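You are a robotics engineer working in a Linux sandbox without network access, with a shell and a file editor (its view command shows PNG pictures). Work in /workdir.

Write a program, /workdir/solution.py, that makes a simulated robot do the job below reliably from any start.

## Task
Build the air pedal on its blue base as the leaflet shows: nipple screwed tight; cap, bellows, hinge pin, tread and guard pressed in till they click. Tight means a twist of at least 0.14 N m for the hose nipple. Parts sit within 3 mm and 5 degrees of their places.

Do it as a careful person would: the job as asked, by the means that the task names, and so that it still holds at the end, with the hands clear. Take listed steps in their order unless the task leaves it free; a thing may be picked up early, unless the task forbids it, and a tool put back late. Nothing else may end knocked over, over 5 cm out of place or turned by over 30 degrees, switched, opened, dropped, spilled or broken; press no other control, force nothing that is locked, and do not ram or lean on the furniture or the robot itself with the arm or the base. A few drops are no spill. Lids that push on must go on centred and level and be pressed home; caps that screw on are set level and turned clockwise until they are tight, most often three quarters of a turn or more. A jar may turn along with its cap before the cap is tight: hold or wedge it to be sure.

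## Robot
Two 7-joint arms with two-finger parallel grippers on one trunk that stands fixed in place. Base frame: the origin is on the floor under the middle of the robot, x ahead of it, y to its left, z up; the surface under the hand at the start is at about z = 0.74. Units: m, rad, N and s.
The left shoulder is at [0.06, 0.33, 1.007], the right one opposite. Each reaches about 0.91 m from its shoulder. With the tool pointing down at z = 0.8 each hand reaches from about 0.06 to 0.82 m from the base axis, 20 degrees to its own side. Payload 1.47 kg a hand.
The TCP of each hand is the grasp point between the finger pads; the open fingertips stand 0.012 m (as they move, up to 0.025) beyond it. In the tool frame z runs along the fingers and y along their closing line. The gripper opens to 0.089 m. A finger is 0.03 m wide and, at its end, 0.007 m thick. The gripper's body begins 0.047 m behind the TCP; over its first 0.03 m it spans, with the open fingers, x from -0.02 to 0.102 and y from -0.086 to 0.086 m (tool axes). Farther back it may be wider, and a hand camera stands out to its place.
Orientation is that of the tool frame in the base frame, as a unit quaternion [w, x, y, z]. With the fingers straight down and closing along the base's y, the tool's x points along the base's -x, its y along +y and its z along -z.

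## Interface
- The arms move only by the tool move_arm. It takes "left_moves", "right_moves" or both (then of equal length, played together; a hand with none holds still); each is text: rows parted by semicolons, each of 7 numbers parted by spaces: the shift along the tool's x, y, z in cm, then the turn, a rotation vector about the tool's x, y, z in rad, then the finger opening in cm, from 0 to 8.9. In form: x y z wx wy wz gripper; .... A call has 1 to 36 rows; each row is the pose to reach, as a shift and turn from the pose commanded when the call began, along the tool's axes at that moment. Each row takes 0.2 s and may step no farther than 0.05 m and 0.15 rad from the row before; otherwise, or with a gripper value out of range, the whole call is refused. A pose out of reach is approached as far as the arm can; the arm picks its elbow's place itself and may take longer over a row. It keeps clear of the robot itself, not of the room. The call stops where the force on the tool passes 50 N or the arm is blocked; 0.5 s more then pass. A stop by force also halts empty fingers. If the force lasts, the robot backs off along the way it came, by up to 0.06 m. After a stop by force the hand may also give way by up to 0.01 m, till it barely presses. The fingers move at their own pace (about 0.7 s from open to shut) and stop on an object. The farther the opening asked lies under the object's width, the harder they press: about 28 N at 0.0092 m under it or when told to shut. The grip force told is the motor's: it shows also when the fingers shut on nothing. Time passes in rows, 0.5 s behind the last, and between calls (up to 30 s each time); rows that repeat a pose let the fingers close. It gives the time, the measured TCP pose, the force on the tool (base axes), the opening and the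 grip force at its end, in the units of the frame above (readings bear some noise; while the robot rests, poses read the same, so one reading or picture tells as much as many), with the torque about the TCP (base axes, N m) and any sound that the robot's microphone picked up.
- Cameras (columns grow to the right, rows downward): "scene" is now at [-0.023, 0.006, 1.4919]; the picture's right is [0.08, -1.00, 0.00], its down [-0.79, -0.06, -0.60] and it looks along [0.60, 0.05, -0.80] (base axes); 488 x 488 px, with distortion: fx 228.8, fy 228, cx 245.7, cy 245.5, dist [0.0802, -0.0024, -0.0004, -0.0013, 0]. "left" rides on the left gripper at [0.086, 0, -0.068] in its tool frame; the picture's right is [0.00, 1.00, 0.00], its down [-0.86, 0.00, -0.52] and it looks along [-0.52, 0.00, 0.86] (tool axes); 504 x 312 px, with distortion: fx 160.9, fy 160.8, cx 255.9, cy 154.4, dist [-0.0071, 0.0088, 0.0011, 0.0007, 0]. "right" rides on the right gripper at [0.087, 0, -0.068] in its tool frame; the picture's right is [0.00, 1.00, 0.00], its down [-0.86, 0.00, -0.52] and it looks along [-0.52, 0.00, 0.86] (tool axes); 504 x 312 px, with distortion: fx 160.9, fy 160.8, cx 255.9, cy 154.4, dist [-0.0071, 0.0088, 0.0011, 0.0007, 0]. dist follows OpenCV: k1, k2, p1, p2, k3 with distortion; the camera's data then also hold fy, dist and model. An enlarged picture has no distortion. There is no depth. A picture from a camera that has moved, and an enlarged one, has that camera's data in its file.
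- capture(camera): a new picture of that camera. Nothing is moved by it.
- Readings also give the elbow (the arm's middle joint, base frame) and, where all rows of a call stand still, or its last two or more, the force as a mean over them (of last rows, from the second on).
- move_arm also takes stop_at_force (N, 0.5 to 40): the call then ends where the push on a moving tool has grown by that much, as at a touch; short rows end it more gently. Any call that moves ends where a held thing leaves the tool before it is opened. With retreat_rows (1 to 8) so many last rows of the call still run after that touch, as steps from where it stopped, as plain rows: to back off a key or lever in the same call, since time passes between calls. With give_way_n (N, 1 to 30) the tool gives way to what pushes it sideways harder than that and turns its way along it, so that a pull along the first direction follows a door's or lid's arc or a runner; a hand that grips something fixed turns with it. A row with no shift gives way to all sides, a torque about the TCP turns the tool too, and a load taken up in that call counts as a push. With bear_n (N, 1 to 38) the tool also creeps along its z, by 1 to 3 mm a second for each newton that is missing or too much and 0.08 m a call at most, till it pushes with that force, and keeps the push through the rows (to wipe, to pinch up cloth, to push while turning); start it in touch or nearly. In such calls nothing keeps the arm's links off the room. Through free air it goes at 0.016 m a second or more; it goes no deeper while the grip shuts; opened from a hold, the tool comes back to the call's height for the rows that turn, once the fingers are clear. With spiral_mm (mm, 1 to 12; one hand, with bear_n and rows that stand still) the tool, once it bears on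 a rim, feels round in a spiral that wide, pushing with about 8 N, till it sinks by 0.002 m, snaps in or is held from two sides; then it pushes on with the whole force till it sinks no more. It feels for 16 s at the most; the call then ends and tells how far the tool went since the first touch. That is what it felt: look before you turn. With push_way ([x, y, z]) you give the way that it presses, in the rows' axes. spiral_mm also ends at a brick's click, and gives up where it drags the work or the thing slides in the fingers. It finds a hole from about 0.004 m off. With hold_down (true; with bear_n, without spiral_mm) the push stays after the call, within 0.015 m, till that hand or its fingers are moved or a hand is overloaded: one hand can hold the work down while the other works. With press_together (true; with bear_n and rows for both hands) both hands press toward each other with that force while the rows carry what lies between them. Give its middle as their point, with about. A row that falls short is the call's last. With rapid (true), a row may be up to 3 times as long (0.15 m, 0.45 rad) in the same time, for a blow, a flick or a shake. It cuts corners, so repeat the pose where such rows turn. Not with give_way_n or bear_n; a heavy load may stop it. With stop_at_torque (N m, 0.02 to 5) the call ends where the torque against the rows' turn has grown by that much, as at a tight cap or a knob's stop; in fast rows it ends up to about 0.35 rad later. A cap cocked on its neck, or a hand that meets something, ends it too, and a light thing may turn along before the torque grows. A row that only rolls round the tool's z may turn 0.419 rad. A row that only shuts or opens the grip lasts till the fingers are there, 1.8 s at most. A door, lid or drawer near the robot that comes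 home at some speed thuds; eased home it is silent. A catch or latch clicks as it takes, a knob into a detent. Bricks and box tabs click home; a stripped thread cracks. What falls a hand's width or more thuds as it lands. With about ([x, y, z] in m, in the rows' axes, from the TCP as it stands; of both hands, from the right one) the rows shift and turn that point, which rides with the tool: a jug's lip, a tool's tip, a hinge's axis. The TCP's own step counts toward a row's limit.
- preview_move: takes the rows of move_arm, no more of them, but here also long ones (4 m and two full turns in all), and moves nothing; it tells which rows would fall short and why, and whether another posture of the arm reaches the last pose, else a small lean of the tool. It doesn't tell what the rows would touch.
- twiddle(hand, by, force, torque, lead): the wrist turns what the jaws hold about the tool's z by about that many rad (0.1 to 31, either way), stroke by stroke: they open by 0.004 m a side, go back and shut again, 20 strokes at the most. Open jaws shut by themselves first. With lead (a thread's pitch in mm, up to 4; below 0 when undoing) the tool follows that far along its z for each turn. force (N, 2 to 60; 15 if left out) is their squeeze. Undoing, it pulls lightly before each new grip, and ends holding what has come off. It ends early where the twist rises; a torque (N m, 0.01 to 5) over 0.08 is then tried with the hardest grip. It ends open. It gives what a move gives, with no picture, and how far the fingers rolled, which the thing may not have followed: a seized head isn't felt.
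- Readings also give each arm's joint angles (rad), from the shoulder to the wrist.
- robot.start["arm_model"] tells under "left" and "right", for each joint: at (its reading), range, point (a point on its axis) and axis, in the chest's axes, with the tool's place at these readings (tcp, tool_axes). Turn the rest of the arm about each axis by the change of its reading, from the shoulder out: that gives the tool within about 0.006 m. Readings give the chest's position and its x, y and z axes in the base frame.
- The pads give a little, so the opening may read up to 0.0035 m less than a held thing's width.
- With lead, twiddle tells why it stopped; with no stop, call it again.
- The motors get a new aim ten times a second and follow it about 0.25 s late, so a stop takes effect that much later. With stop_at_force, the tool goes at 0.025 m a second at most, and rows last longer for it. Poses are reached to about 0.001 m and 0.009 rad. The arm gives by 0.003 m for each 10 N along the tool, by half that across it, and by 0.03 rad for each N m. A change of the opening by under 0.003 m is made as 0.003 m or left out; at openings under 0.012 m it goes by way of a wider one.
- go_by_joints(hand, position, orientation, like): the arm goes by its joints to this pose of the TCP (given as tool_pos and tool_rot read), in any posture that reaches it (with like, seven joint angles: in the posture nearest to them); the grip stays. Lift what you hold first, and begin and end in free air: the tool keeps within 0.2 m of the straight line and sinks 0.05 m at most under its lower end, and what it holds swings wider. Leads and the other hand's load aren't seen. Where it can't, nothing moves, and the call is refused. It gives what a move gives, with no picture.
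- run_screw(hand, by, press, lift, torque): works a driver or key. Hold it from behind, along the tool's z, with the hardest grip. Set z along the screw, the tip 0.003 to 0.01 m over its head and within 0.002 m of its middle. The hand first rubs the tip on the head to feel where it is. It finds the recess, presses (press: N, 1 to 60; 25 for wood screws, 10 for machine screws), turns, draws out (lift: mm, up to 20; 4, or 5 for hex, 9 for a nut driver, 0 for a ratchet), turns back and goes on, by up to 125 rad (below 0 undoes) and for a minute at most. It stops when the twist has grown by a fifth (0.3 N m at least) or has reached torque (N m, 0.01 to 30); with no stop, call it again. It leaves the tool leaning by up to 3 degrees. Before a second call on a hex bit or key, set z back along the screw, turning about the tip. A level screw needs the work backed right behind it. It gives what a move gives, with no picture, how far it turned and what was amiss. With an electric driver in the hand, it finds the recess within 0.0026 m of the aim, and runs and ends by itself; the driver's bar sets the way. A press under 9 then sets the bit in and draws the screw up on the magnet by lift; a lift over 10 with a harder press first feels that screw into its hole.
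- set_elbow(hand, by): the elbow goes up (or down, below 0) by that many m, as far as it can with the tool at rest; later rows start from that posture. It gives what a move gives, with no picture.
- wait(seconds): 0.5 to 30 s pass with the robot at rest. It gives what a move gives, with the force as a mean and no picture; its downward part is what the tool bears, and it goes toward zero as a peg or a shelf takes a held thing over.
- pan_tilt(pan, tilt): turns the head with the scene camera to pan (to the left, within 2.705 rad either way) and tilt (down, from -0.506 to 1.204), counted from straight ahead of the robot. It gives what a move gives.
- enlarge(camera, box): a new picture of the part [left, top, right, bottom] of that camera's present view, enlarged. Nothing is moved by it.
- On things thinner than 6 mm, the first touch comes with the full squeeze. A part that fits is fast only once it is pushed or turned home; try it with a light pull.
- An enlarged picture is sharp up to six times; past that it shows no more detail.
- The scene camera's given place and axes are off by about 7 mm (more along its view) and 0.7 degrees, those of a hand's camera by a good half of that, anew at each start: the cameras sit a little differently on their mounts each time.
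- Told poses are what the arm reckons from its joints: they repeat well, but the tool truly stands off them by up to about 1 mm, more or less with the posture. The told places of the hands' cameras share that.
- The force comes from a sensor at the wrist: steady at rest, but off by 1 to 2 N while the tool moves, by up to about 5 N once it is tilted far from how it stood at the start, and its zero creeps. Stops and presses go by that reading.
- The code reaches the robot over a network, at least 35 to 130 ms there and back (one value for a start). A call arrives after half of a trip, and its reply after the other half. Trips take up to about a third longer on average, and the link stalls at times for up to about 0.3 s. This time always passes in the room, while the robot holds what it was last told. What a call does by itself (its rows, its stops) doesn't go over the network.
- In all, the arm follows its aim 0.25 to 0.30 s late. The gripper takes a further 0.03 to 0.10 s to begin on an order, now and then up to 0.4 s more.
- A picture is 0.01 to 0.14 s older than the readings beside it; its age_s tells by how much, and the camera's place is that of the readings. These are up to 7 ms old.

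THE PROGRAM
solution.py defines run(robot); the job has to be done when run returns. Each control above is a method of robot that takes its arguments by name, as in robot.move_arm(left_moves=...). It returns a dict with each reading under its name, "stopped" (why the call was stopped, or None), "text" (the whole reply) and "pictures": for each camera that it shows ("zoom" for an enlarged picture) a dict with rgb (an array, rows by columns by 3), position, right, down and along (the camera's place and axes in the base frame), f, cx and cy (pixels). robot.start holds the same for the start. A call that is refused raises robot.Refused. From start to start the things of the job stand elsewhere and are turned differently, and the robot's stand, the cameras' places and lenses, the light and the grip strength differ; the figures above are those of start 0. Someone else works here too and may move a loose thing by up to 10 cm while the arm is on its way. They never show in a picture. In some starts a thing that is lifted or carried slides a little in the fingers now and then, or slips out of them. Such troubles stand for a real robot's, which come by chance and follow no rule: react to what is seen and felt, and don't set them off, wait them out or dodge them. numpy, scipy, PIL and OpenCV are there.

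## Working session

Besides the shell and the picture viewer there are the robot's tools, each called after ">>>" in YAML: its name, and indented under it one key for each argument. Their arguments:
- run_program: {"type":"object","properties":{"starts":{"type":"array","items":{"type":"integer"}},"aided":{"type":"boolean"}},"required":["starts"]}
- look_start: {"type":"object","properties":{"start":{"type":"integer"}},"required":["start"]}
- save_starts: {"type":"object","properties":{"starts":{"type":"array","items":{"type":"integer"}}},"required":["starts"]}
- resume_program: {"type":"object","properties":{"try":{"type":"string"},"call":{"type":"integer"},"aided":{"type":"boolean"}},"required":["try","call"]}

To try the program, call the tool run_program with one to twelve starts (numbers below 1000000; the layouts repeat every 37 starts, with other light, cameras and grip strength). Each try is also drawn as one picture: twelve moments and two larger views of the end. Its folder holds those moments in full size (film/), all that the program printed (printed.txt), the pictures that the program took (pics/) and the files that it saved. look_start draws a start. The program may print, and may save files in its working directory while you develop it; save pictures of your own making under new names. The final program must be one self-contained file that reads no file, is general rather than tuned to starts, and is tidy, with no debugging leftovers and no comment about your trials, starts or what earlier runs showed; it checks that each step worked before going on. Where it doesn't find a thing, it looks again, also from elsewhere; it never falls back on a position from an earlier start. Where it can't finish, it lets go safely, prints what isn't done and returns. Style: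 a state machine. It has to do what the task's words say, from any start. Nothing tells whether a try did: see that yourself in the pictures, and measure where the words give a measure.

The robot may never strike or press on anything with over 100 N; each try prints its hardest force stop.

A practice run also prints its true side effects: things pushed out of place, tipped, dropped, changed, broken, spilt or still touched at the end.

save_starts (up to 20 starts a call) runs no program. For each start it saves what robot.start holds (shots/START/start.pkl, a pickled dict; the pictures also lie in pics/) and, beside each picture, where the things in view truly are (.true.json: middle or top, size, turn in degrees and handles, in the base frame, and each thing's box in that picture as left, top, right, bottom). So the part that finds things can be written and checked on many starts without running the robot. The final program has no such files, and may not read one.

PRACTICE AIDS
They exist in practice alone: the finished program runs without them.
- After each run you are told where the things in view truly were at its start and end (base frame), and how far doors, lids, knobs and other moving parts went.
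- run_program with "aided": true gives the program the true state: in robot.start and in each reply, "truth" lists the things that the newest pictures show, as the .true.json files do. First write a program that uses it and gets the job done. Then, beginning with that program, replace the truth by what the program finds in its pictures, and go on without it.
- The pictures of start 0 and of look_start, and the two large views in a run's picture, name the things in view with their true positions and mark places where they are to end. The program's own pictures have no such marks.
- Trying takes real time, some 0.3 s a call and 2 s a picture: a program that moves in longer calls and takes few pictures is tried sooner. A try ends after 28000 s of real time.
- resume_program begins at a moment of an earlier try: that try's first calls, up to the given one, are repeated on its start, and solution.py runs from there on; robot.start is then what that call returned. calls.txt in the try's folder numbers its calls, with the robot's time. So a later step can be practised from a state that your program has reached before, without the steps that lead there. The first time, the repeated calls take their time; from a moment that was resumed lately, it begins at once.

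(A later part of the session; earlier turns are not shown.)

>>> run_program:
  starts: [1,2,3,5,8,10,12,16,21,30,33,36]
  aided: true

```text
start 1: the program ran to its end; ended at 1051 s after 738 calls; force stops 0; side effects: none; picture: runs/035_start1/film.png
truly, at the start (base frame, m): return spring middle [0.543, -0.085, 0.748], turned -112.0 degrees; return spring middle [0.753, 0.052, 0.755], turned -57.0 degrees; pedal treadle middle [0.69, 0.241, 0.753], turned 165.0 degrees; hose nipple middle [0.472, -0.138, 0.752], turned 104.0 degrees; dust cap middle [0.662, -0.303, 0.747], turned -131.0 degrees; air bellows middle [0.431, -0.031, 0.755], turned 11.0 degrees; hinge pin middle [0.586, -0.12, 0.757], turned -98.0 degrees; ribbed tread middle [0.526, 0.307, 0.752], turned -19.0 degrees; toe guard middle [0.71, 0.373, 0.765], turned -175.0 degrees; tread rest middle [0.49, 0.25, 0.748], turned -96.0 degrees; pedal parts board middle [0.609, -0.142, 0.75], turned -113.0 degrees; pedal base middle [0.594, 0.05, 0.763], turned -90.0 degrees; shaft cap middle [0.532, 0.514, 0.756], turned -90.0 degrees; belt pulley middle [0.403, 0.555, 0.749], turned -90.0 degrees; motor armature middle [0.66, 0.53, 0.854], turned -90.0 degrees
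truly, at the end (base frame, m): return spring middle [0.609, 0.04, 0.766], turned 144.0 degrees; return spring middle [0.609, 0.066, 0.766], turned 7.0 degrees; pedal treadle middle [0.572, 0.055, 0.772], turned -93.0 degrees; hose nipple middle [0.674, 0.05, 0.772], turned -139.0 degrees; dust cap middle [0.674, 0.05, 0.786], turned -127.0 degrees; air bellows middle [0.566, 0.055, 0.766], turned -39.0 degrees; hinge pin middle [0.52, 0.05, 0.772], turned 180.0 degrees; ribbed tread middle [0.578, 0.055, 0.787], turned 87.0 degrees; toe guard middle [0.621, 0.053, 0.799], turned 87.0 degrees; belt pulley middle [0.403, 0.555, 0.749], turned -90.0 degrees; carbon brush middle [0.47, 0.591, 0.756], turned -95.0 degrees; shaft cap middle [0.532, 0.514, 0.756], turned -90.0 degrees; green spade terminal middle [0.509, -0.536, 0.743], turned -180.0 degrees; cooling fan middle [0.405, 0.65, 0.746], turned -90.0 degrees; shaft collar middle [0.532, 0.568, 0.756], turned -90.0 degrees; bearing board middle [0.5, 0.595, 0.75], turned -90.0 degrees
fitted: the nipple
fitted: the cap
fitted: the bellows
fitted: the spring
fitted: the spring
fitted: the treadle
SEAT: the pin does not go in
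fitted: the pin
fitted: the tread
fitted: the guard
The air pedal is built.

start 2: the program ran to its end; ended at 910 s after 755 calls; force stops 0; side effects: none; picture: runs/035_start2/film.png
truly, at the start (base frame, m): return spring middle [0.54, -0.325, 0.755], turned -31.0 degrees; return spring middle [0.567, -0.153, 0.755], turned 53.0 degrees; pedal treadle middle [0.718, 0.07, 0.753], turned -93.0 degrees; hose nipple middle [0.642, -0.25, 0.752], turned -172.0 degrees; dust cap middle [0.672, -0.387, 0.747], turned 13.0 degrees; air bellows middle [0.524, 0.0, 0.755], turned 77.0 degrees; hinge pin middle [0.735, -0.201, 0.757], turned -73.0 degrees; ribbed tread middle [0.493, 0.144, 0.753], turned 71.0 degrees; toe guard middle [0.84, 0.204, 0.765], turned 44.0 degrees; tread rest middle [0.565, 0.136, 0.748], turned -78.0 degrees; pedal base middle [0.694, -0.05, 0.763], turned -90.0 degrees
truly, at the end (base frame, m): return spring middle [0.709, -0.034, 0.766], turned 13.0 degrees; return spring middle [0.709, -0.059, 0.766], turned 30.0 degrees; pedal treadle middle [0.672, -0.046, 0.772], turned -91.0 degrees; hose nipple middle [0.774, -0.048, 0.772], turned -136.0 degrees; dust cap middle [0.774, -0.048, 0.785], turned 144.0 degrees; air bellows middle [0.666, -0.046, 0.766], turned 10.0 degrees; hinge pin middle [0.621, -0.052, 0.772], turned -3.0 degrees; ribbed tread middle [0.678, -0.046, 0.787], turned 89.0 degrees; toe guard middle [0.721, -0.047, 0.799], turned 89.0 degrees; belt pulley middle [0.503, 0.455, 0.749], turned -90.0 degrees; cooling fan middle [0.505, 0.55, 0.746], turned -90.0 degrees; carbon brush middle [0.57, 0.491, 0.756], turned -95.0 degrees; carbon brush middle [0.57, 0.564, 0.756], turned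 -85.0 degrees; bearing board middle [0.6, 0.495, 0.75], turned -90.0 degrees; shaft collar middle [0.632, 0.468, 0.756], turned -90.0 degrees; ball bearing middle [0.632, 0.522, 0.759], turned -90.0 degrees
fitted: the nipple
SEAT: the right arm was stopped: stopped in row 6 (right hand): the held thing left the tool; the commanded pose is now the measured one
SEAT: the cap does not go in
TAKE: the cap has slipped out
fitted: the cap
fitted: the bellows
fitted: the spring
fitted: the spring
fitted: the treadle
fitted: the pin
SEAT: the tread does not go in
fitted: the tread
fitted: the guard
The air pedal is built.

start 3: the program ran to its end; ended at 922 s after 696 calls; force stops 0; side effects: none; picture: runs/035_start3/film.png
truly, at the start (base frame, m): return spring middle [0.537, -0.259, 0.755], turned -122.0 degrees; return spring middle [0.575, -0.147, 0.755], turned 3.0 degrees; pedal treadle middle [0.726, 0.262, 0.753], turned -48.0 degrees; hose nipple middle [0.788, -0.101, 0.752], turned -88.0 degrees; dust cap middle [0.463, -0.07, 0.747], turned 89.0 degrees; air bellows middle [0.58, -0.009, 0.755], turned 5.0 degrees; hinge pin middle [0.651, -0.126, 0.757], turned -71.0 degrees; ribbed tread middle [0.602, 0.231, 0.746], turned 166.0 degrees; toe guard middle [0.769, 0.434, 0.765], turned 101.0 degrees; tread rest middle [0.59, 0.335, 0.748], turned -90.0 degrees; motor armature middle [0.71, 0.58, 0.854], turned -90.0 degrees; shaft cap middle [0.582, 0.564, 0.756], turned -90.0 degrees; pedal base middle [0.644, 0.1, 0.763], turned -90.0 degrees; pedal parts board middle [0.683, -0.132, 0.75], turned -82.0 degrees; shaft collar middle [0.582, 0.618, 0.756], turned -90.0 degrees; belt pulley middle [0.453, 0.605, 0.749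], turned -90.0 degrees
truly, at the end (base frame, m): return spring middle [0.659, 0.115, 0.766], turned 92.0 degrees; pedal treadle middle [0.621, 0.103, 0.772], turned -91.0 degrees; hose nipple middle [0.723, 0.101, 0.772], turned 78.0 degrees; dust cap middle [0.723, 0.101, 0.785], turned -112.0 degrees; air bellows middle [0.615, 0.103, 0.766], turned -85.0 degrees; hinge pin middle [0.57, 0.097, 0.772], turned -179.0 degrees; ribbed tread middle [0.628, 0.103, 0.787], turned -91.0 degrees; toe guard middle [0.67, 0.102, 0.799], turned 89.0 degrees; belt pulley middle [0.453, 0.605, 0.749], turned -90.0 degrees; green spade terminal middle [0.559, -0.486, 0.743], turned -180.0 degrees; carbon brush middle [0.52, 0.641, 0.756], turned -95.0 degrees; shaft cap middle [0.582, 0.564, 0.756], turned -90.0 degrees; cooling fan middle [0.455, 0.7, 0.746], turned -90.0 degrees; black spade terminal middle [0.599, -0.486, 0.743], turned -180.0 degrees; bearing board middle [0.55, 0.645, 0.75], turned -90.0 degrees; shaft collar middle [0.582, 0.618, 0.756], turned -90.0 degrees
SEAT: the base is not where it was
fitted: the nipple
fitted: the cap
fitted: the bellows
fitted: the spring
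fitted: the spring
fitted: the treadle
fitted: the pin
fitted: the tread
SEAT: the guard does not go in
fitted: the guard
The air pedal is built.

start 5: the program ran to its end; ended at 798 s after 655 calls; force stops 0; side effects: none; picture: runs/035_start5/film.png
truly, at the start (base frame, m): return spring middle [0.53, -0.162, 0.755], turned -134.0 degrees; return spring middle [0.741, -0.068, 0.755], turned 122.0 degrees; pedal treadle middle [0.609, 0.095, 0.753], turned -83.0 degrees; hose nipple middle [0.632, -0.413, 0.752], turned -144.0 degrees; dust cap middle [0.443, -0.182, 0.747], turned -74.0 degrees; air bellows middle [0.437, -0.094, 0.755], turned 148.0 degrees; hinge pin middle [0.594, -0.287, 0.757], turned -69.0 degrees; ribbed tread middle [0.422, 0.119, 0.746], turned -176.0 degrees; toe guard middle [0.689, 0.242, 0.765], turned -151.0 degrees; pedal parts board middle [0.626, -0.292, 0.75], turned -80.0 degrees; tread rest middle [0.54, 0.185, 0.748], turned -90.0 degrees; bench motor cord middle [0.751, -0.459, 0.753]; pedal base middle [0.594, -0.05, 0.763], turned -90.0 degrees; green motor wire middle [0.576, -0.559, 0.748]; black motor wire middle [0.598, -0.575, 0.75]; white motor wire middle [0.619, -0.59, 0.753]
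truly, at the end (base frame, m): return spring middle [0.608, -0.036, 0.766], turned -45.0 degrees; return spring middle [0.608, -0.062, 0.766], turned 77.0 degrees; pedal treadle middle [0.57, -0.049, 0.772], turned -92.0 degrees; hose nipple middle [0.672, -0.051, 0.772], turned -167.0 degrees; dust cap middle [0.672, -0.051, 0.785], turned 87.0 degrees; air bellows middle [0.564, -0.048, 0.766], turned 104.0 degrees; hinge pin middle [0.519, -0.054, 0.772], turned -179.0 degrees; ribbed tread middle [0.577, -0.049, 0.787], turned -91.0 degrees; toe guard middle [0.619, -0.049, 0.799], turned 88.0 degrees; belt pulley middle [0.403, 0.455, 0.749], turned -90.0 degrees; cooling fan middle [0.405, 0.55, 0.746], turned -90.0 degrees; carbon brush middle [0.47, 0.491, 0.756], turned -95.0 degrees; carbon brush middle [0.47, 0.564, 0.756], turned -85.0 degrees; bearing board middle [0.5, 0.495, 0.75], turned -90.0 degrees; shaft collar middle [0.532, 0.468, 0.756], turned -90.0 degrees; ball bearing middle [0.532, 0.522, 0.759], turned -90.0 degrees
fitted: the nipple
fitted: the cap
fitted: the bellows
fitted: the spring
fitted: the spring
fitted: the treadle
fitted: the pin
SEAT: the tread does not go in
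PUT_DOWN: the left arm was stopped: stopped (left hand): the held thing left the tool; the commanded pose is now the measured one
fitted: the tread
fitted: the guard
The air pedal is built.

start 8: the program ran to its end; ended at 716 s after 514 calls; force stops 0; side effects: none; picture: runs/035_start8/film.png
truly, at the start (base frame, m): return spring middle [0.829, -0.018, 0.755], turned 154.0 degrees; return spring middle [0.529, 0.089, 0.755], turned 163.0 degrees; pedal treadle middle [0.692, 0.158, 0.753], turned -87.0 degrees; hose nipple middle [0.609, -0.16, 0.752], turned -151.0 degrees; dust cap middle [0.825, -0.101, 0.747], turned -11.0 degrees; air bellows middle [0.469, 0.048, 0.755], turned 148.0 degrees; hinge pin middle [0.708, -0.163, 0.757], turned -76.0 degrees; ribbed tread middle [0.49, 0.167, 0.746], turned 21.0 degrees; toe guard middle [0.777, 0.293, 0.765], turned -111.0 degrees; tread rest middle [0.64, 0.285, 0.748], turned -90.0 degrees; pedal base middle [0.694, 0.05, 0.763], turned -90.0 degrees; shaft cap middle [0.632, 0.514, 0.756], turned -90.0 degrees; motor armature middle [0.76, 0.53, 0.854], turned -90.0 degrees; belt pulley middle [0.503, 0.555, 0.749], turned -90.0 degrees; shaft collar middle [0.632, 0.568, 0.756], turned -90.0 degrees; carbon brush middle [0.57, 0.591, 0.756], turned -95.0 degrees
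truly, at the end (base frame, m): return spring middle [0.709, 0.065, 0.766], turned 49.0 degrees; pedal treadle middle [0.671, 0.054, 0.772], turned -93.0 degrees; hose nipple middle [0.772, 0.049, 0.772], turned -116.0 degrees; dust cap middle [0.773, 0.049, 0.786], turned -121.0 degrees; air bellows middle [0.665, 0.055, 0.766], turned -57.0 degrees; hinge pin middle [0.619, 0.05, 0.772], turned -11.0 degrees; ribbed tread middle [0.677, 0.054, 0.787], turned 87.0 degrees; toe guard middle [0.72, 0.052, 0.799], turned 87.0 degrees; belt pulley middle [0.503, 0.555, 0.749], turned -90.0 degrees; cooling fan middle [0.505, 0.65, 0.746], turned -90.0 degrees; carbon brush middle [0.57, 0.591, 0.756], turned -95.0 degrees; green spade terminal middle [0.609, -0.536, 0.743], turned -180.0 degrees; shaft cap middle [0.632, 0.514, 0.756], turned -90.0 degrees; bearing board middle [0.6, 0.595, 0.75], turned -90.0 degrees; carbon brush middle [0.57, 0.664, 0.756], turned -85.0 degrees; shaft collar middle [0.632, 0.568, 0.756], turned -90.0 degrees
fitted: the nipple
fitted: the cap
fitted: the bellows
fitted: the spring
fitted: the spring
fitted: the treadle
fitted: the pin
fitted: the tread
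fitted: the guard
The air pedal is built.

start 10: the program ran to its end; ended at 850 s after 660 calls; force stops 0; side effects: none; picture: runs/035_start10/film.png
truly, at the start (base frame, m): return spring middle [0.477, -0.14, 0.755], turned -47.0 degrees; return spring middle [0.633, -0.326, 0.755], turned 95.0 degrees; pedal treadle middle [0.856, 0.223, 0.753], turned 101.0 degrees; hose nipple middle [0.677, -0.253, 0.752], turned 80.0 degrees; dust cap middle [0.543, -0.301, 0.747], turned -173.0 degrees; air bellows middle [0.709, 0.088, 0.755], turned 127.0 degrees; hinge pin middle [0.729, -0.269, 0.757], turned -81.0 degrees; ribbed tread middle [0.636, 0.191, 0.753], turned -157.0 degrees; toe guard middle [0.458, 0.01, 0.765], turned -163.0 degrees; pedal parts board middle [0.758, -0.281, 0.75], turned -92.0 degrees; tread rest middle [0.57, 0.208, 0.748], turned -113.0 degrees; pedal base middle [0.694, -0.05, 0.763], turned -90.0 degrees; green motor wire middle [0.676, -0.559, 0.748]; black motor wire middle [0.698, -0.575, 0.75]; green spade terminal middle [0.609, -0.636, 0.743], turned -180.0 degrees
truly, at the end (base frame, m): return spring middle [0.706, -0.064, 0.766], turned -72.0 degrees; return spring middle [0.707, -0.037, 0.766], turned 139.0 degrees; pedal treadle middle [0.67, -0.049, 0.772], turned -91.0 degrees; hose nipple middle [0.772, -0.052, 0.772], turned -147.0 degrees; dust cap middle [0.772, -0.052, 0.786], turned 135.0 degrees; air bellows middle [0.664, -0.049, 0.766], turned 148.0 degrees; hinge pin middle [0.618, -0.055, 0.772], turned -121.0 degrees; ribbed tread middle [0.676, -0.049, 0.787], turned -92.0 degrees; toe guard middle [0.719, -0.05, 0.799], turned -91.0 degrees; belt pulley middle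 [0.503, 0.455, 0.749], turned -90.0 degrees; cooling fan middle [0.505, 0.55, 0.746], turned -90.0 degrees; carbon brush middle [0.57, 0.491, 0.756], turned -95.0 degrees; carbon brush middle [0.57, 0.564, 0.756], turned -85.0 degrees; bearing board middle [0.6, 0.495, 0.75], turned -90.0 degrees; shaft collar middle [0.632, 0.468, 0.756], turned -90.0 degrees; ball bearing middle [0.632, 0.522, 0.759], turned -90.0 degrees
fitted: the nipple
fitted: the cap
fitted: the bellows
fitted: the spring
fitted: the spring
fitted: the treadle
fitted: the pin
fitted: the tread
SEAT: the base is not where it was
fitted: the guard
The air pedal is built.

start 12: the program ran to its end; ended at 1126 s after 822 calls; force stops 0; side effects: none; picture: runs/035_start12/film.png
truly, at the start (base frame, m): return spring middle [0.464, -0.318, 0.755], turned -120.0 degrees; return spring middle [0.522, -0.213, 0.755], turned 57.0 degrees; pedal treadle middle [0.706, 0.124, 0.753], turned -108.0 degrees; hose nipple middle [0.746, -0.201, 0.752], turned 148.0 degrees; dust cap middle [0.729, -0.097, 0.747], turned 113.0 degrees; air bellows middle [0.412, 0.005, 0.755], turned 150.0 degrees; hinge pin middle [0.644, -0.231, 0.757], turned -78.0 degrees; ribbed tread middle [0.512, 0.216, 0.759], turned -156.0 degrees; toe guard middle [0.733, 0.254, 0.765], turned -100.0 degrees; tread rest middle [0.547, 0.221, 0.748], turned -74.0 degrees; pedal base middle [0.644, 0.0, 0.763], turned -90.0 degrees; pedal parts board middle [0.674, -0.243, 0.75], turned -92.0 degrees; shaft cap middle [0.582, 0.464, 0.756], turned -90.0 degrees; belt pulley middle [0.453, 0.505, 0.749], turned -90.0 degrees
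truly, at the end (base frame, m): return spring middle [0.658, -0.01, 0.766], turned -121.0 degrees; return spring middle [0.657, 0.016, 0.766], turned 147.0 degrees; pedal treadle middle [0.62, 0.005, 0.772], turned -91.0 degrees; hose nipple middle [0.722, 0.002, 0.772], turned 153.0 degrees; air bellows middle [0.614, 0.004, 0.766], turned -52.0 degrees; hinge pin middle [0.569, -0.002, 0.772], turned -180.0 degrees; ribbed tread middle [0.514, 0.215, 0.759], turned -156.0 degrees; toe guard middle [0.733, 0.254, 0.765], turned -100.0 degrees; belt pulley middle [0.453, 0.505, 0.749], turned -90.0 degrees; cooling fan middle [0.455, 0.6, 0.746], turned -90.0 degrees; carbon brush middle [0.52, 0.541, 0.756], turned -95.0 degrees; carbon brush middle [0.52, 0.614, 0.756], turned -85.0 degrees; bearing board middle [0.55, 0.545, 0.75], turned -90.0 degrees; shaft cap middle [0.582, 0.464, 0.756], turned -90.0 degrees; shaft collar middle [0.582, 0.518, 0.756], turned -90.0 degrees; green spade terminal middle [0.559, -0.586, 0.743], turned -180.0 degrees
SEAT: the nipple does not go in
fitted: the nipple
TAKE: the cap has slipped out
fitted: the cap
fitted: the bellows
fitted: the spring
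fitted: the spring
fitted: the treadle
fitted: the pin
TAKE: the fingers met something short of the tread
TAKE: the fingers met something short of the tread
TAKE: the fingers met something short of the tread
TAKE: the fingers met something short of the tread
TAKE: the fingers met something short of the tread
TAKE: the fingers met something short of the tread
TAKE: the fingers met something short of the tread
TAKE: the fingers met something short of the tread
TAKE: the fingers met something short of the tread
TAKE: the fingers met something short of the tread
TAKE: the fingers met something short of the tread
TAKE: the fingers met something short of the tread
TAKE: the fingers met something short of the tread
Not done: tread, guard

start 16: the program ran to its end; ended at 918 s after 706 calls; force stops 0; side effects: none; picture: runs/035_start16/film.png
truly, at the start (base frame, m): return spring middle [0.567, -0.138, 0.755], turned -32.0 degrees; return spring middle [0.704, 0.159, 0.755], turned 21.0 degrees; pedal treadle middle [0.467, 0.159, 0.753], turned 32.0 degrees; hose nipple middle [0.773, -0.179, 0.752], turned -130.0 degrees; dust cap middle [0.782, 0.024, 0.747], turned -150.0 degrees; air bellows middle [0.785, 0.11, 0.755], turned 89.0 degrees; hinge pin middle [0.66, -0.151, 0.757], turned -67.0 degrees; ribbed tread middle [0.718, 0.359, 0.746], turned -71.0 degrees; toe guard middle [0.75, 0.242, 0.765], turned 82.0 degrees; tread rest middle [0.59, 0.285, 0.748], turned -90.0 degrees; pedal parts board middle [0.692, -0.155, 0.75], turned -78.0 degrees; pedal base middle [0.644, 0.05, 0.763], turned -90.0 degrees
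truly, at the end (base frame, m): return spring middle [0.659, 0.065, 0.766], turned 58.0 degrees; return spring middle [0.658, 0.039, 0.766], turned -138.0 degrees; pedal treadle middle [0.621, 0.053, 0.772], turned -91.0 degrees; hose nipple middle [0.723, 0.051, 0.772], turned -170.0 degrees; dust cap middle [0.723, 0.051, 0.785], turned -81.0 degrees; air bellows middle [0.615, 0.053, 0.766], turned 86.0 degrees; hinge pin middle [0.57, 0.047, 0.772], turned -3.0 degrees; ribbed tread middle [0.628, 0.053, 0.787], turned -91.0 degrees; toe guard middle [0.67, 0.052, 0.799], turned 89.0 degrees; belt pulley middle [0.453, 0.555, 0.749], turned -90.0 degrees; carbon brush middle [0.52, 0.591, 0.756], turned -95.0 degrees; cooling fan middle [0.455, 0.65, 0.746], turned -90.0 degrees; green spade terminal middle [0.559, -0.536, 0.743], turned -180.0 degrees; shaft cap middle [0.582, 0.514, 0.756], turned -90.0 degrees; bearing board middle [0.55, 0.595, 0.75], turned -90.0 degrees; shaft collar middle [0.582, 0.568, 0.756], turned -90.0 degrees
fitted: the nipple
SEAT: the cap does not go in
fitted: the cap
fitted: the bellows
fitted: the spring
fitted: the spring
fitted: the treadle
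fitted: the pin
fitted: the tread
SEAT: the base is not where it was
fitted: the guard
The air pedal is built.

start 21: the program ran to its end; ended at 1268 s after 956 calls; force stops 1, the hardest at 50 N; side effects: none; picture: runs/035_start21/film.png
truly, at the start (base frame, m): return spring middle [0.609, -0.197, 0.755], turned 58.0 degrees; return spring middle [0.537, -0.463, 0.755], turned -176.0 degrees; pedal treadle middle [0.635, 0.035, 0.753], turned -85.0 degrees; hose nipple middle [0.487, -0.402, 0.752], turned -12.0 degrees; dust cap middle [0.662, -0.465, 0.747], turned 22.0 degrees; air bellows middle [0.406, 0.063, 0.755], turned -153.0 degrees; hinge pin middle [0.59, -0.306, 0.757], turned -70.0 degrees; ribbed tread middle [0.801, 0.064, 0.746], turned 135.0 degrees; toe guard middle [0.658, 0.194, 0.788], turned -58.0 degrees; pedal parts board middle [0.621, -0.312, 0.75], turned -80.0 degrees; pedal base middle [0.594, -0.1, 0.763], turned -90.0 degrees; tread rest middle [0.54, 0.135, 0.748], turned -90.0 degrees; leaflet middle [0.841, -0.224, 0.873], turned -89.0 degrees
truly, at the end (base frame, m): return spring middle [0.609, -0.197, 0.755], turned 58.0 degrees; return spring middle [0.537, -0.463, 0.755], turned -176.0 degrees; pedal treadle middle [0.635, 0.035, 0.753], turned -85.0 degrees; hose nipple middle [0.673, -0.102, 0.772], turned 150.0 degrees; dust cap middle [0.677, -0.035, 0.749], turned -43.0 degrees; air bellows middle [0.406, 0.063, 0.755], turned -153.0 degrees; hinge pin middle [0.59, -0.306, 0.757], turned -70.0 degrees; ribbed tread middle [0.801, 0.064, 0.746], turned 135.0 degrees; toe guard middle [0.658, 0.194, 0.788], turned -58.0 degrees; cooling fan middle [0.405, 0.5, 0.746],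 turned -90.0 degrees; belt pulley middle [0.403, 0.405, 0.749], turned -90.0 degrees; carbon brush middle [0.47, 0.441, 0.756], turned -95.0 degrees; carbon brush middle [0.47, 0.514, 0.756], turned -85.0 degrees; bearing board middle [0.5, 0.445, 0.75], turned -90.0 degrees; ball bearing middle [0.532, 0.472, 0.759], turned -90.0 degrees; ball bearing middle [0.532, 0.526, 0.759], turned -90.0 degrees
TAKE: the nipple has been moved
fitted: the nipple
TAKE: the cap has slipped out
PUT_DOWN: the right arm was stopped: stopped (right hand): the held thing left the tool; the commanded pose is now the measured one
SEAT: the cap does not go in
SEAT: the cap does not go in
SEAT: the cap does not go in
SEAT: the cap does not go in
SEAT: the cap does not go in
SEAT: the cap does not go in
SEAT: the cap does not go in
SEAT: the cap does not go in
PUT_DOWN: the right arm was stopped: stopped (right hand): the held thing left the tool; the commanded pose is now the measured one
CONFIRM: the cap does not sit in its place
TAKE: the fingers have missed the cap
Not done: cap, bellows, spring, spring, treadle, pin, tread, guard

start 30: the program ran to its end; ended at 918 s after 619 calls; force stops 0; side effects: none; picture: runs/035_start30/film.png
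truly, at the start (base frame, m): return spring middle [0.704, 0.039, 0.755], turned 176.0 degrees; return spring middle [0.562, -0.33, 0.755], turned -141.0 degrees; pedal treadle middle [0.721, 0.096, 0.753], turned -94.0 degrees; hose nipple middle [0.577, -0.276, 0.752], turned -32.0 degrees; dust cap middle [0.515, -0.336, 0.747], turned -114.0 degrees; air bellows middle [0.523, 0.057, 0.755], turned -70.0 degrees; hinge pin middle [0.684, -0.24, 0.757], turned -48.0 degrees; ribbed tread middle [0.792, -0.003, 0.746], turned -180.0 degrees; toe guard middle [0.764, 0.215, 0.765], turned -10.0 degrees; tread rest middle [0.59, 0.185, 0.748], turned -90.0 degrees; shaft cap middle [0.582, 0.414, 0.756], turned -90.0 degrees; motor armature middle [0.71, 0.43, 0.854], turned -90.0 degrees; belt pulley middle [0.453, 0.455, 0.749], turned -90.0 degrees; shaft collar middle [0.582, 0.468, 0.756], turned -90.0 degrees; carbon brush middle [0.52, 0.491, 0.756], turned -95.0 degrees; bearing board middle [0.55, 0.495, 0.75], turned -90.0 degrees
truly, at the end (base frame, m): return spring middle [0.659, -0.062, 0.766], turned -162.0 degrees; return spring middle [0.659, -0.035, 0.766], turned -97.0 degrees; pedal treadle middle [0.621, -0.047, 0.772], turned -91.0 degrees; hose nipple middle [0.723, -0.05, 0.772], turned -157.0 degrees; dust cap middle [0.724, -0.05, 0.786], turned 151.0 degrees; air bellows middle [0.615, -0.048, 0.766], turned -163.0 degrees; hinge pin middle [0.57, -0.054, 0.772], turned -4.0 degrees; ribbed tread middle [0.628, -0.047, 0.787], turned -91.0 degrees; toe guard middle [0.67, -0.049, 0.799], turned 89.0 degrees; belt pulley middle [0.453, 0.455, 0.749], turned -90.0 degrees; cooling fan middle [0.455, 0.55, 0.746], turned -90.0 degrees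; carbon brush middle [0.52, 0.491, 0.756], turned -95.0 degrees; carbon brush middle [0.52, 0.564, 0.756], turned -85.0 degrees; bearing board middle [0.55, 0.495, 0.75], turned -90.0 degrees; shaft collar middle [0.582, 0.468, 0.756], turned -90.0 degrees; ball bearing middle [0.582, 0.522, 0.759], turned -90.0 degrees
fitted: the nipple
fitted: the cap
fitted: the bellows
fitted: the spring
fitted: the spring
fitted: the treadle
fitted: the pin
fitted: the tread
SEAT: the base is not where it was
fitted: the guard
The air pedal is built.

start 33: the program ran to its end; ended at 963 s after 682 calls; force stops 0; side effects: none; picture: runs/035_start33/film.png
truly, at the start (base frame, m): return spring middle [0.784, -0.266, 0.755], turned -158.0 degrees; return spring middle [0.728, 0.119, 0.755], turned -149.0 degrees; pedal treadle middle [0.667, 0.189, 0.753], turned 97.0 degrees; hose nipple middle [0.681, -0.142, 0.761], turned 151.0 degrees; dust cap middle [0.404, -0.065, 0.747], turned -54.0 degrees; air bellows middle [0.413, 0.063, 0.755], turned 22.0 degrees; hinge pin middle [0.613, -0.125, 0.757], turned -87.0 degrees; ribbed tread middle [0.381, 0.251, 0.746], turned 170.0 degrees; toe guard middle [0.682, 0.335, 0.765], turned 133.0 degrees; tread rest middle [0.54, 0.285, 0.748], turned -90.0 degrees; pedal base middle [0.594, 0.05, 0.763], turned -90.0 degrees; pedal parts board middle [0.645, -0.129, 0.75], turned -76.0 degrees; shaft cap middle [0.532, 0.514, 0.756], turned -90.0 degrees
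truly, at the end (base frame, m): return spring middle [0.609, 0.038, 0.766], turned 66.0 degrees; return spring middle [0.608, 0.064, 0.766], turned -83.0 degrees; pedal treadle middle [0.571, 0.052, 0.772], turned -91.0 degrees; hose nipple middle [0.673, 0.051, 0.772], turned 33.0 degrees; dust cap middle [0.673, 0.051, 0.786], turned -136.0 degrees; air bellows middle [0.565, 0.052, 0.766], turned 88.0 degrees; hinge pin middle [0.52, 0.045, 0.772], turned -179.0 degrees; ribbed tread middle [0.578, 0.052, 0.787], turned 90.0 degrees; toe guard middle [0.62, 0.051, 0.799], turned -91.0 degrees; belt pulley middle [0.403, 0.555, 0.749], turned -90.0 degrees; carbon brush middle [0.47, 0.591, 0.756], turned -95.0 degrees; shaft cap middle [0.532, 0.514, 0.756], turned -90.0 degrees; green spade terminal middle [0.509, -0.536, 0.743], turned -180.0 degrees; cooling fan middle [0.405, 0.65, 0.746], turned -90.0 degrees; bearing board middle [0.5, 0.595, 0.75], turned -90.0 degrees; shaft collar middle [0.532, 0.568, 0.756], turned -90.0 degrees
TAKE: the nipple has slipped out
fitted: the nipple
fitted: the cap
fitted: the bellows
fitted: the spring
fitted: the spring
fitted: the treadle
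fitted: the pin
fitted: the tread
SEAT: the left arm was stopped: stopped (left hand): the held thing left the tool; the commanded pose is now the measured one
SEAT: the base is not where it was
fitted: the guard
The air pedal is built.

start 36: the program ran to its end; ended at 767 s after 594 calls; force stops 0; side effects: none; picture: runs/035_start36/film.png
truly, at the start (base frame, m): return spring middle [0.749, -0.155, 0.755], turned 173.0 degrees; return spring middle [0.547, -0.061, 0.755], turned 37.0 degrees; pedal treadle middle [0.421, 0.169, 0.753], turned 28.0 degrees; hose nipple middle [0.725, -0.273, 0.752], turned -26.0 degrees; dust cap middle [0.511, -0.084, 0.747], turned 85.0 degrees; air bellows middle [0.714, 0.212, 0.755], turned 169.0 degrees; hinge pin middle [0.618, -0.202, 0.757], turned -77.0 degrees; ribbed tread middle [0.599, 0.251, 0.752], turned 49.0 degrees; toe guard middle [0.851, 0.293, 0.765], turned 54.0 degrees; pedal parts board middle [0.648, -0.212, 0.75], turned -87.0 degrees; pedal base middle [0.594, 0.05, 0.763], turned -90.0 degrees; tread rest middle [0.604, 0.196, 0.748], turned -67.0 degrees; green motor wire middle [0.576, -0.459, 0.748]; black motor wire middle [0.598, -0.475, 0.75]
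truly, at the end (base frame, m): return spring middle [0.609, 0.04, 0.766], turned 60.0 degrees; return spring middle [0.609, 0.065, 0.766], turned 126.0 degrees; pedal treadle middle [0.572, 0.053, 0.772], turned -91.0 degrees; hose nipple middle [0.674, 0.051, 0.772], turned 168.0 degrees; dust cap middle [0.674, 0.051, 0.786], turned -93.0 degrees; air bellows middle [0.566, 0.054, 0.766], turned 143.0 degrees; hinge pin middle [0.521, 0.048, 0.772], turned -7.0 degrees; ribbed tread middle [0.578, 0.053, 0.787], turned 88.0 degrees; toe guard middle [0.621, 0.052, 0.799], turned 89.0 degrees; belt pulley middle [0.403, 0.555, 0.749], turned -90.0 degrees; carbon brush middle [0.47, 0.591, 0.756], turned -95.0 degrees; shaft cap middle [0.532, 0.514, 0.756], turned -90.0 degrees; green spade terminal middle [0.509, -0.536, 0.743], turned -180.0 degrees; cooling fan middle [0.405, 0.65, 0.746], turned -90.0 degrees; shaft collar middle [0.532, 0.568, 0.756], turned -90.0 degrees; bearing board middle [0.5, 0.595, 0.75], turned -90.0 degrees
fitted: the nipple
fitted: the cap
fitted: the bellows
fitted: the spring
fitted: the spring
fitted: the treadle
fitted: the pin
fitted: the tread
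SEAT: the base is not where it was
fitted: the guard
The air pedal is built.
```

```bash
cd /workdir; cat /tmp/pa.txt /tmp/pb.txt | sort -n | cut -c1-260; ls runs/035_start8/film | tail -4
```

```text
0 9s nip l0.8 sl150/0|cap l1.3 p15|bels l0.0|spr l0.4|spr l0.8|tree l0.2|pin r0.5 p12 b 12|tre l0.5|gua l0.8
1 15s nip l0.9 sl150/0|cap r1.8 l1.0|bels l0.0|spr r1.5 l0.4|spr l1.1|tree l0.0|pin r0.5 p12 b 12|tre l0.4|gua l1.3 l0.7
2 9s nip r0.8 sr110/36|cap r1.2 p30|bels r0.0 p15|spr r0.4|spr l0.8|tree l0.2|pin r0.1 p12 b 12|tre r0.4 p15|gua l1.3 l0.7 p30
3 11s nip r1.6 l0.8 sl150/12|cap r1.2 p15|bels l0.0|spr r0.4|spr l0.8|tree l0.0|pin r0.5 p12 b 12|tre l0.4|gua l1.3 l0.7
4 11s nip r0.8 sr150/12|cap r1.8 l1.0 p30|bels r0.0 p15|spr r0.4|spr r0.8|tree r0.1|pin r0.5 p12 b 12|tre l0.6 p15|gua l0.9 p15
5 17s nip r0.9 sr150/0|cap r1.4 p15|bels l0.0|spr l0.4|spr l0.8|tree l0.0|pin r0.5 p12 b 12|tre l0.4|gua l1.0
6 18s nip l0.8 sr130/12|cap l1.1 p30|bels l0.0|spr l0.4|spr l0.8|tree l0.0|pin r0.1 p12 b 12|tre r1.6 l0.4|gua l0.7 p15
7 21s nip r1.5 l0.8 sr150/0|cap r1.4 p15|bels l0.0|spr r0.4|spr r1.7 l0.8|tree l0.0|pin r0.5 p12 b 12|tre l0.7|gua l0.7
8 16s nip r0.8 sl119/36|cap r1.2 p30|bels l0.0|spr r0.8|spr l0.8|tree l0.2|pin r0.1 p12 b 12|tre l0.4|gua l0.7 p15
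9 13s nip r0.8 sl150/0|cap l1.1 p15|bels l0.2|spr r0.4|spr l0.8|tree l0.2|pin r0.5 p12 b 12|tre l0.4|gua r1.0
10 30s nip r1.5 r0.8 sr110/36|cap r1.8 l1.0 p30|bels l0.2 p15|spr r0.4|spr r1.2|tree l0.9 r0.1|pin r0.5 p12 b 12|tre l0.6 p15|gua l0.8 p30
11 49s nip r0.8 sl130/12|cap r1.1 p15|bels l0.0|spr r0.5|spr l0.8|tree l0.0|pin r0.1 p12 b 12|tre l0.4|gua l0.8
12 211s nip linf SHOVE(r [ 13. -22.] tilt  15 yaw -104 cam^ 127s) r1.1 sl130/24|cap r1.9 r1.0 p15|bels l0.0|spr r0.4|spr l0.8|tree l0.0|pin r0.5 p12 b 12|tre l0.6|gua l0.7 p15
13 142s nip r0.9 sr150/0|cap l1.8 l1.0 p15|bels r0.4|spr l0.4|spr r0.8|tree l0.0|pin r0.1 p12 b 12|tre l0.4|gua l0.7
14 18s nip r1.5 l0.8 sr150/0|cap r1.1 p15|bels l0.0|spr l0.4|spr l0.8|tree l0.0|pin r0.5 p12 b 12|tre l0.6|gua l0.7
15 45s nip l1.6 l0.8 sr150/0|cap r1.9 l1.0 p15|bels l0.0|spr r0.6|spr l0.8|tree l0.0|pin r0.5 p12 b 12|tre l0.6|gua l1.3 l0.7
16 41s nip linf SHOVE(r [ 13. -22.] tilt  15 yaw   75 camv 17s) r1.4 sl130/12|cap l2.0 l1.0 p15|bels l0.3|spr l0.4|spr l0.8|tree r0.1|pin r0.5 p12 b 12|tre l0.4|gua l1.3 l0.7
17 19s nip r0.8 sl150/0|cap l1.2|bels l0.0|spr l0.4|spr l0.8|tree l0.0|pin r0.5 p12 b 12|tre l0.7|gua l1.3 l0.7
18 12s nip l1.5 l0.8 sl119/36|cap r1.8 l1.0 p30|bels l0.0|spr r0.5|spr l0.8|tree l0.0|pin r0.8 p12 b 12|tre l0.4|gua l0.8 p15
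19 28s nip l1.5 l0.8 sl130/12|cap l1.2 p15|bels l0.0|spr r0.4|spr l0.8|tree l0.0|pin r0.5 p12 b 12|tre l0.5|gua l0.7
20 15s nip r0.8 sl110/24|cap r1.8 l1.0 p15|bels l0.0|spr l0.4|spr l0.8|tree l0.0|pin r0.5 p12 b 12|tre l0.4|gua l0.7 p15
21 26s nip r0.8 sr150/0|cap r1.2 p15|bels l0.0|spr r0.4|spr r0.8|tree l0.0|pin r0.5 p12 b 12|tre linf SHOVE(l [-65.  38.] tilt  42 yaw  146 cam^ 16s) l0.7|gua l0.2 p15
22 12s nip r0.9 sl150/0|cap r1.3|bels r0.1|spr l0.4|spr l0.8|tree l0.0|pin r0.5 p12 b 12|tre l0.6|gua l0.8
23 13s nip l0.8 sr150/0|cap r1.2 p15|bels l0.0|spr l0.4|spr r0.8|tree l0.0|pin r0.5 p12 b 12|tre l0.5|gua l1.4 l0.8
24 9s nip r0.9 sr130/12|cap r1.4 p30|bels l0.0|spr r0.4|spr l0.8|tree l0.2|pin r0.5 p12 b 12|tre l0.4|gua l1.0 p15
25 17s nip r1.4 l0.8 sl130/24|cap r1.8 l1.0 p15|bels l0.1|spr l0.4|spr l0.8|tree l0.0|pin r0.1 p12 b 12|tre l0.4|gua l1.3 l0.7 p15
26 12s nip r0.9 sr150/0|cap r1.7 p15|bels l0.0|spr l0.4|spr l0.8|tree l0.0|pin r0.5 p12 b 12|tre l0.6|gua l1.2 l0.7
27 11s nip r1.5 r0.8 sr150/0|cap l1.4 p15|bels l0.0|spr r0.4|spr r0.8|tree l0.1|pin r0.5 p12 b 12|tre l0.4|gua l0.7
28 12s nip l0.8 sl150/0|cap l1.2|bels l0.0|spr l0.4|spr l0.8|tree l0.4|pin r0.5 p12 b 12|tre l0.4|gua l0.9
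29 15s nip l0.8 sr150/0|cap r1.8 l1.0 p15|bels l0.0|spr l0.4|spr l0.8|tree l0.0|pin r0.5 p12 b 12|tre l0.5|gua l0.7
30 32s nip r0.8 sr130/12|cap r1.7 l1.0 p30|bels l0.0|spr l0.4|spr r0.8|tree l0.1|pin r0.1 p12 b 12|tre linf SHOVE(l [ -0. -25.] tilt  30 yaw  132 cam^ 4s) linf SHOVE(l [ -0. -25.] tilt  30 yaw  132 cam^ 3s) linf SHOVE(l [ -0. -25.] tilt  30 yaw   47 camv 3s) l
31 11s nip l0.8 sl110/36|cap l1.1 p30|bels l0.0|spr r0.5|spr r1.5 l0.8|tree l0.8|pin r0.1 p12 b 12|tre l0.5 p15|gua l0.7 p15
32 12s nip l0.8 sr130/12|cap r1.8 l1.0 p30|bels l0.0|spr r0.4|spr l0.8|tree l0.0|pin r0.5 p12 b 12|tre l0.5|gua l0.8 p15
33 13s nip r1.7 l0.8 sl150/0|cap l1.3|bels l0.0|spr r0.5|spr l0.8|tree l0.2|pin r0.5 p12 b 12|tre r0.6|gua l1.0 l0.1
34 10s nip l0.8 sl150/0|cap r1.7 l1.0 p15|bels l0.2|spr l0.4|spr l0.8|tree l0.0|pin r0.5 p12 b 12|tre r0.7|gua l1.1
35 13s nip r1.0 sl130/12|cap r1.8 l1.0 p15|bels l0.0|spr r0.4|spr l0.8|tree l0.1|pin r0.5 p12 b 12|tre l0.5|gua l0.8
36 14s nip r1.8 l0.8 sl150/0|cap r1.2|bels l0.0|spr r0.4|spr l0.8|tree l0.1|pin r0.5 p12 b 12|tre l0.5|gua l1.4 l0.7
08_379s.png
09_528s.png
10_618s.png
11_716s.png
```

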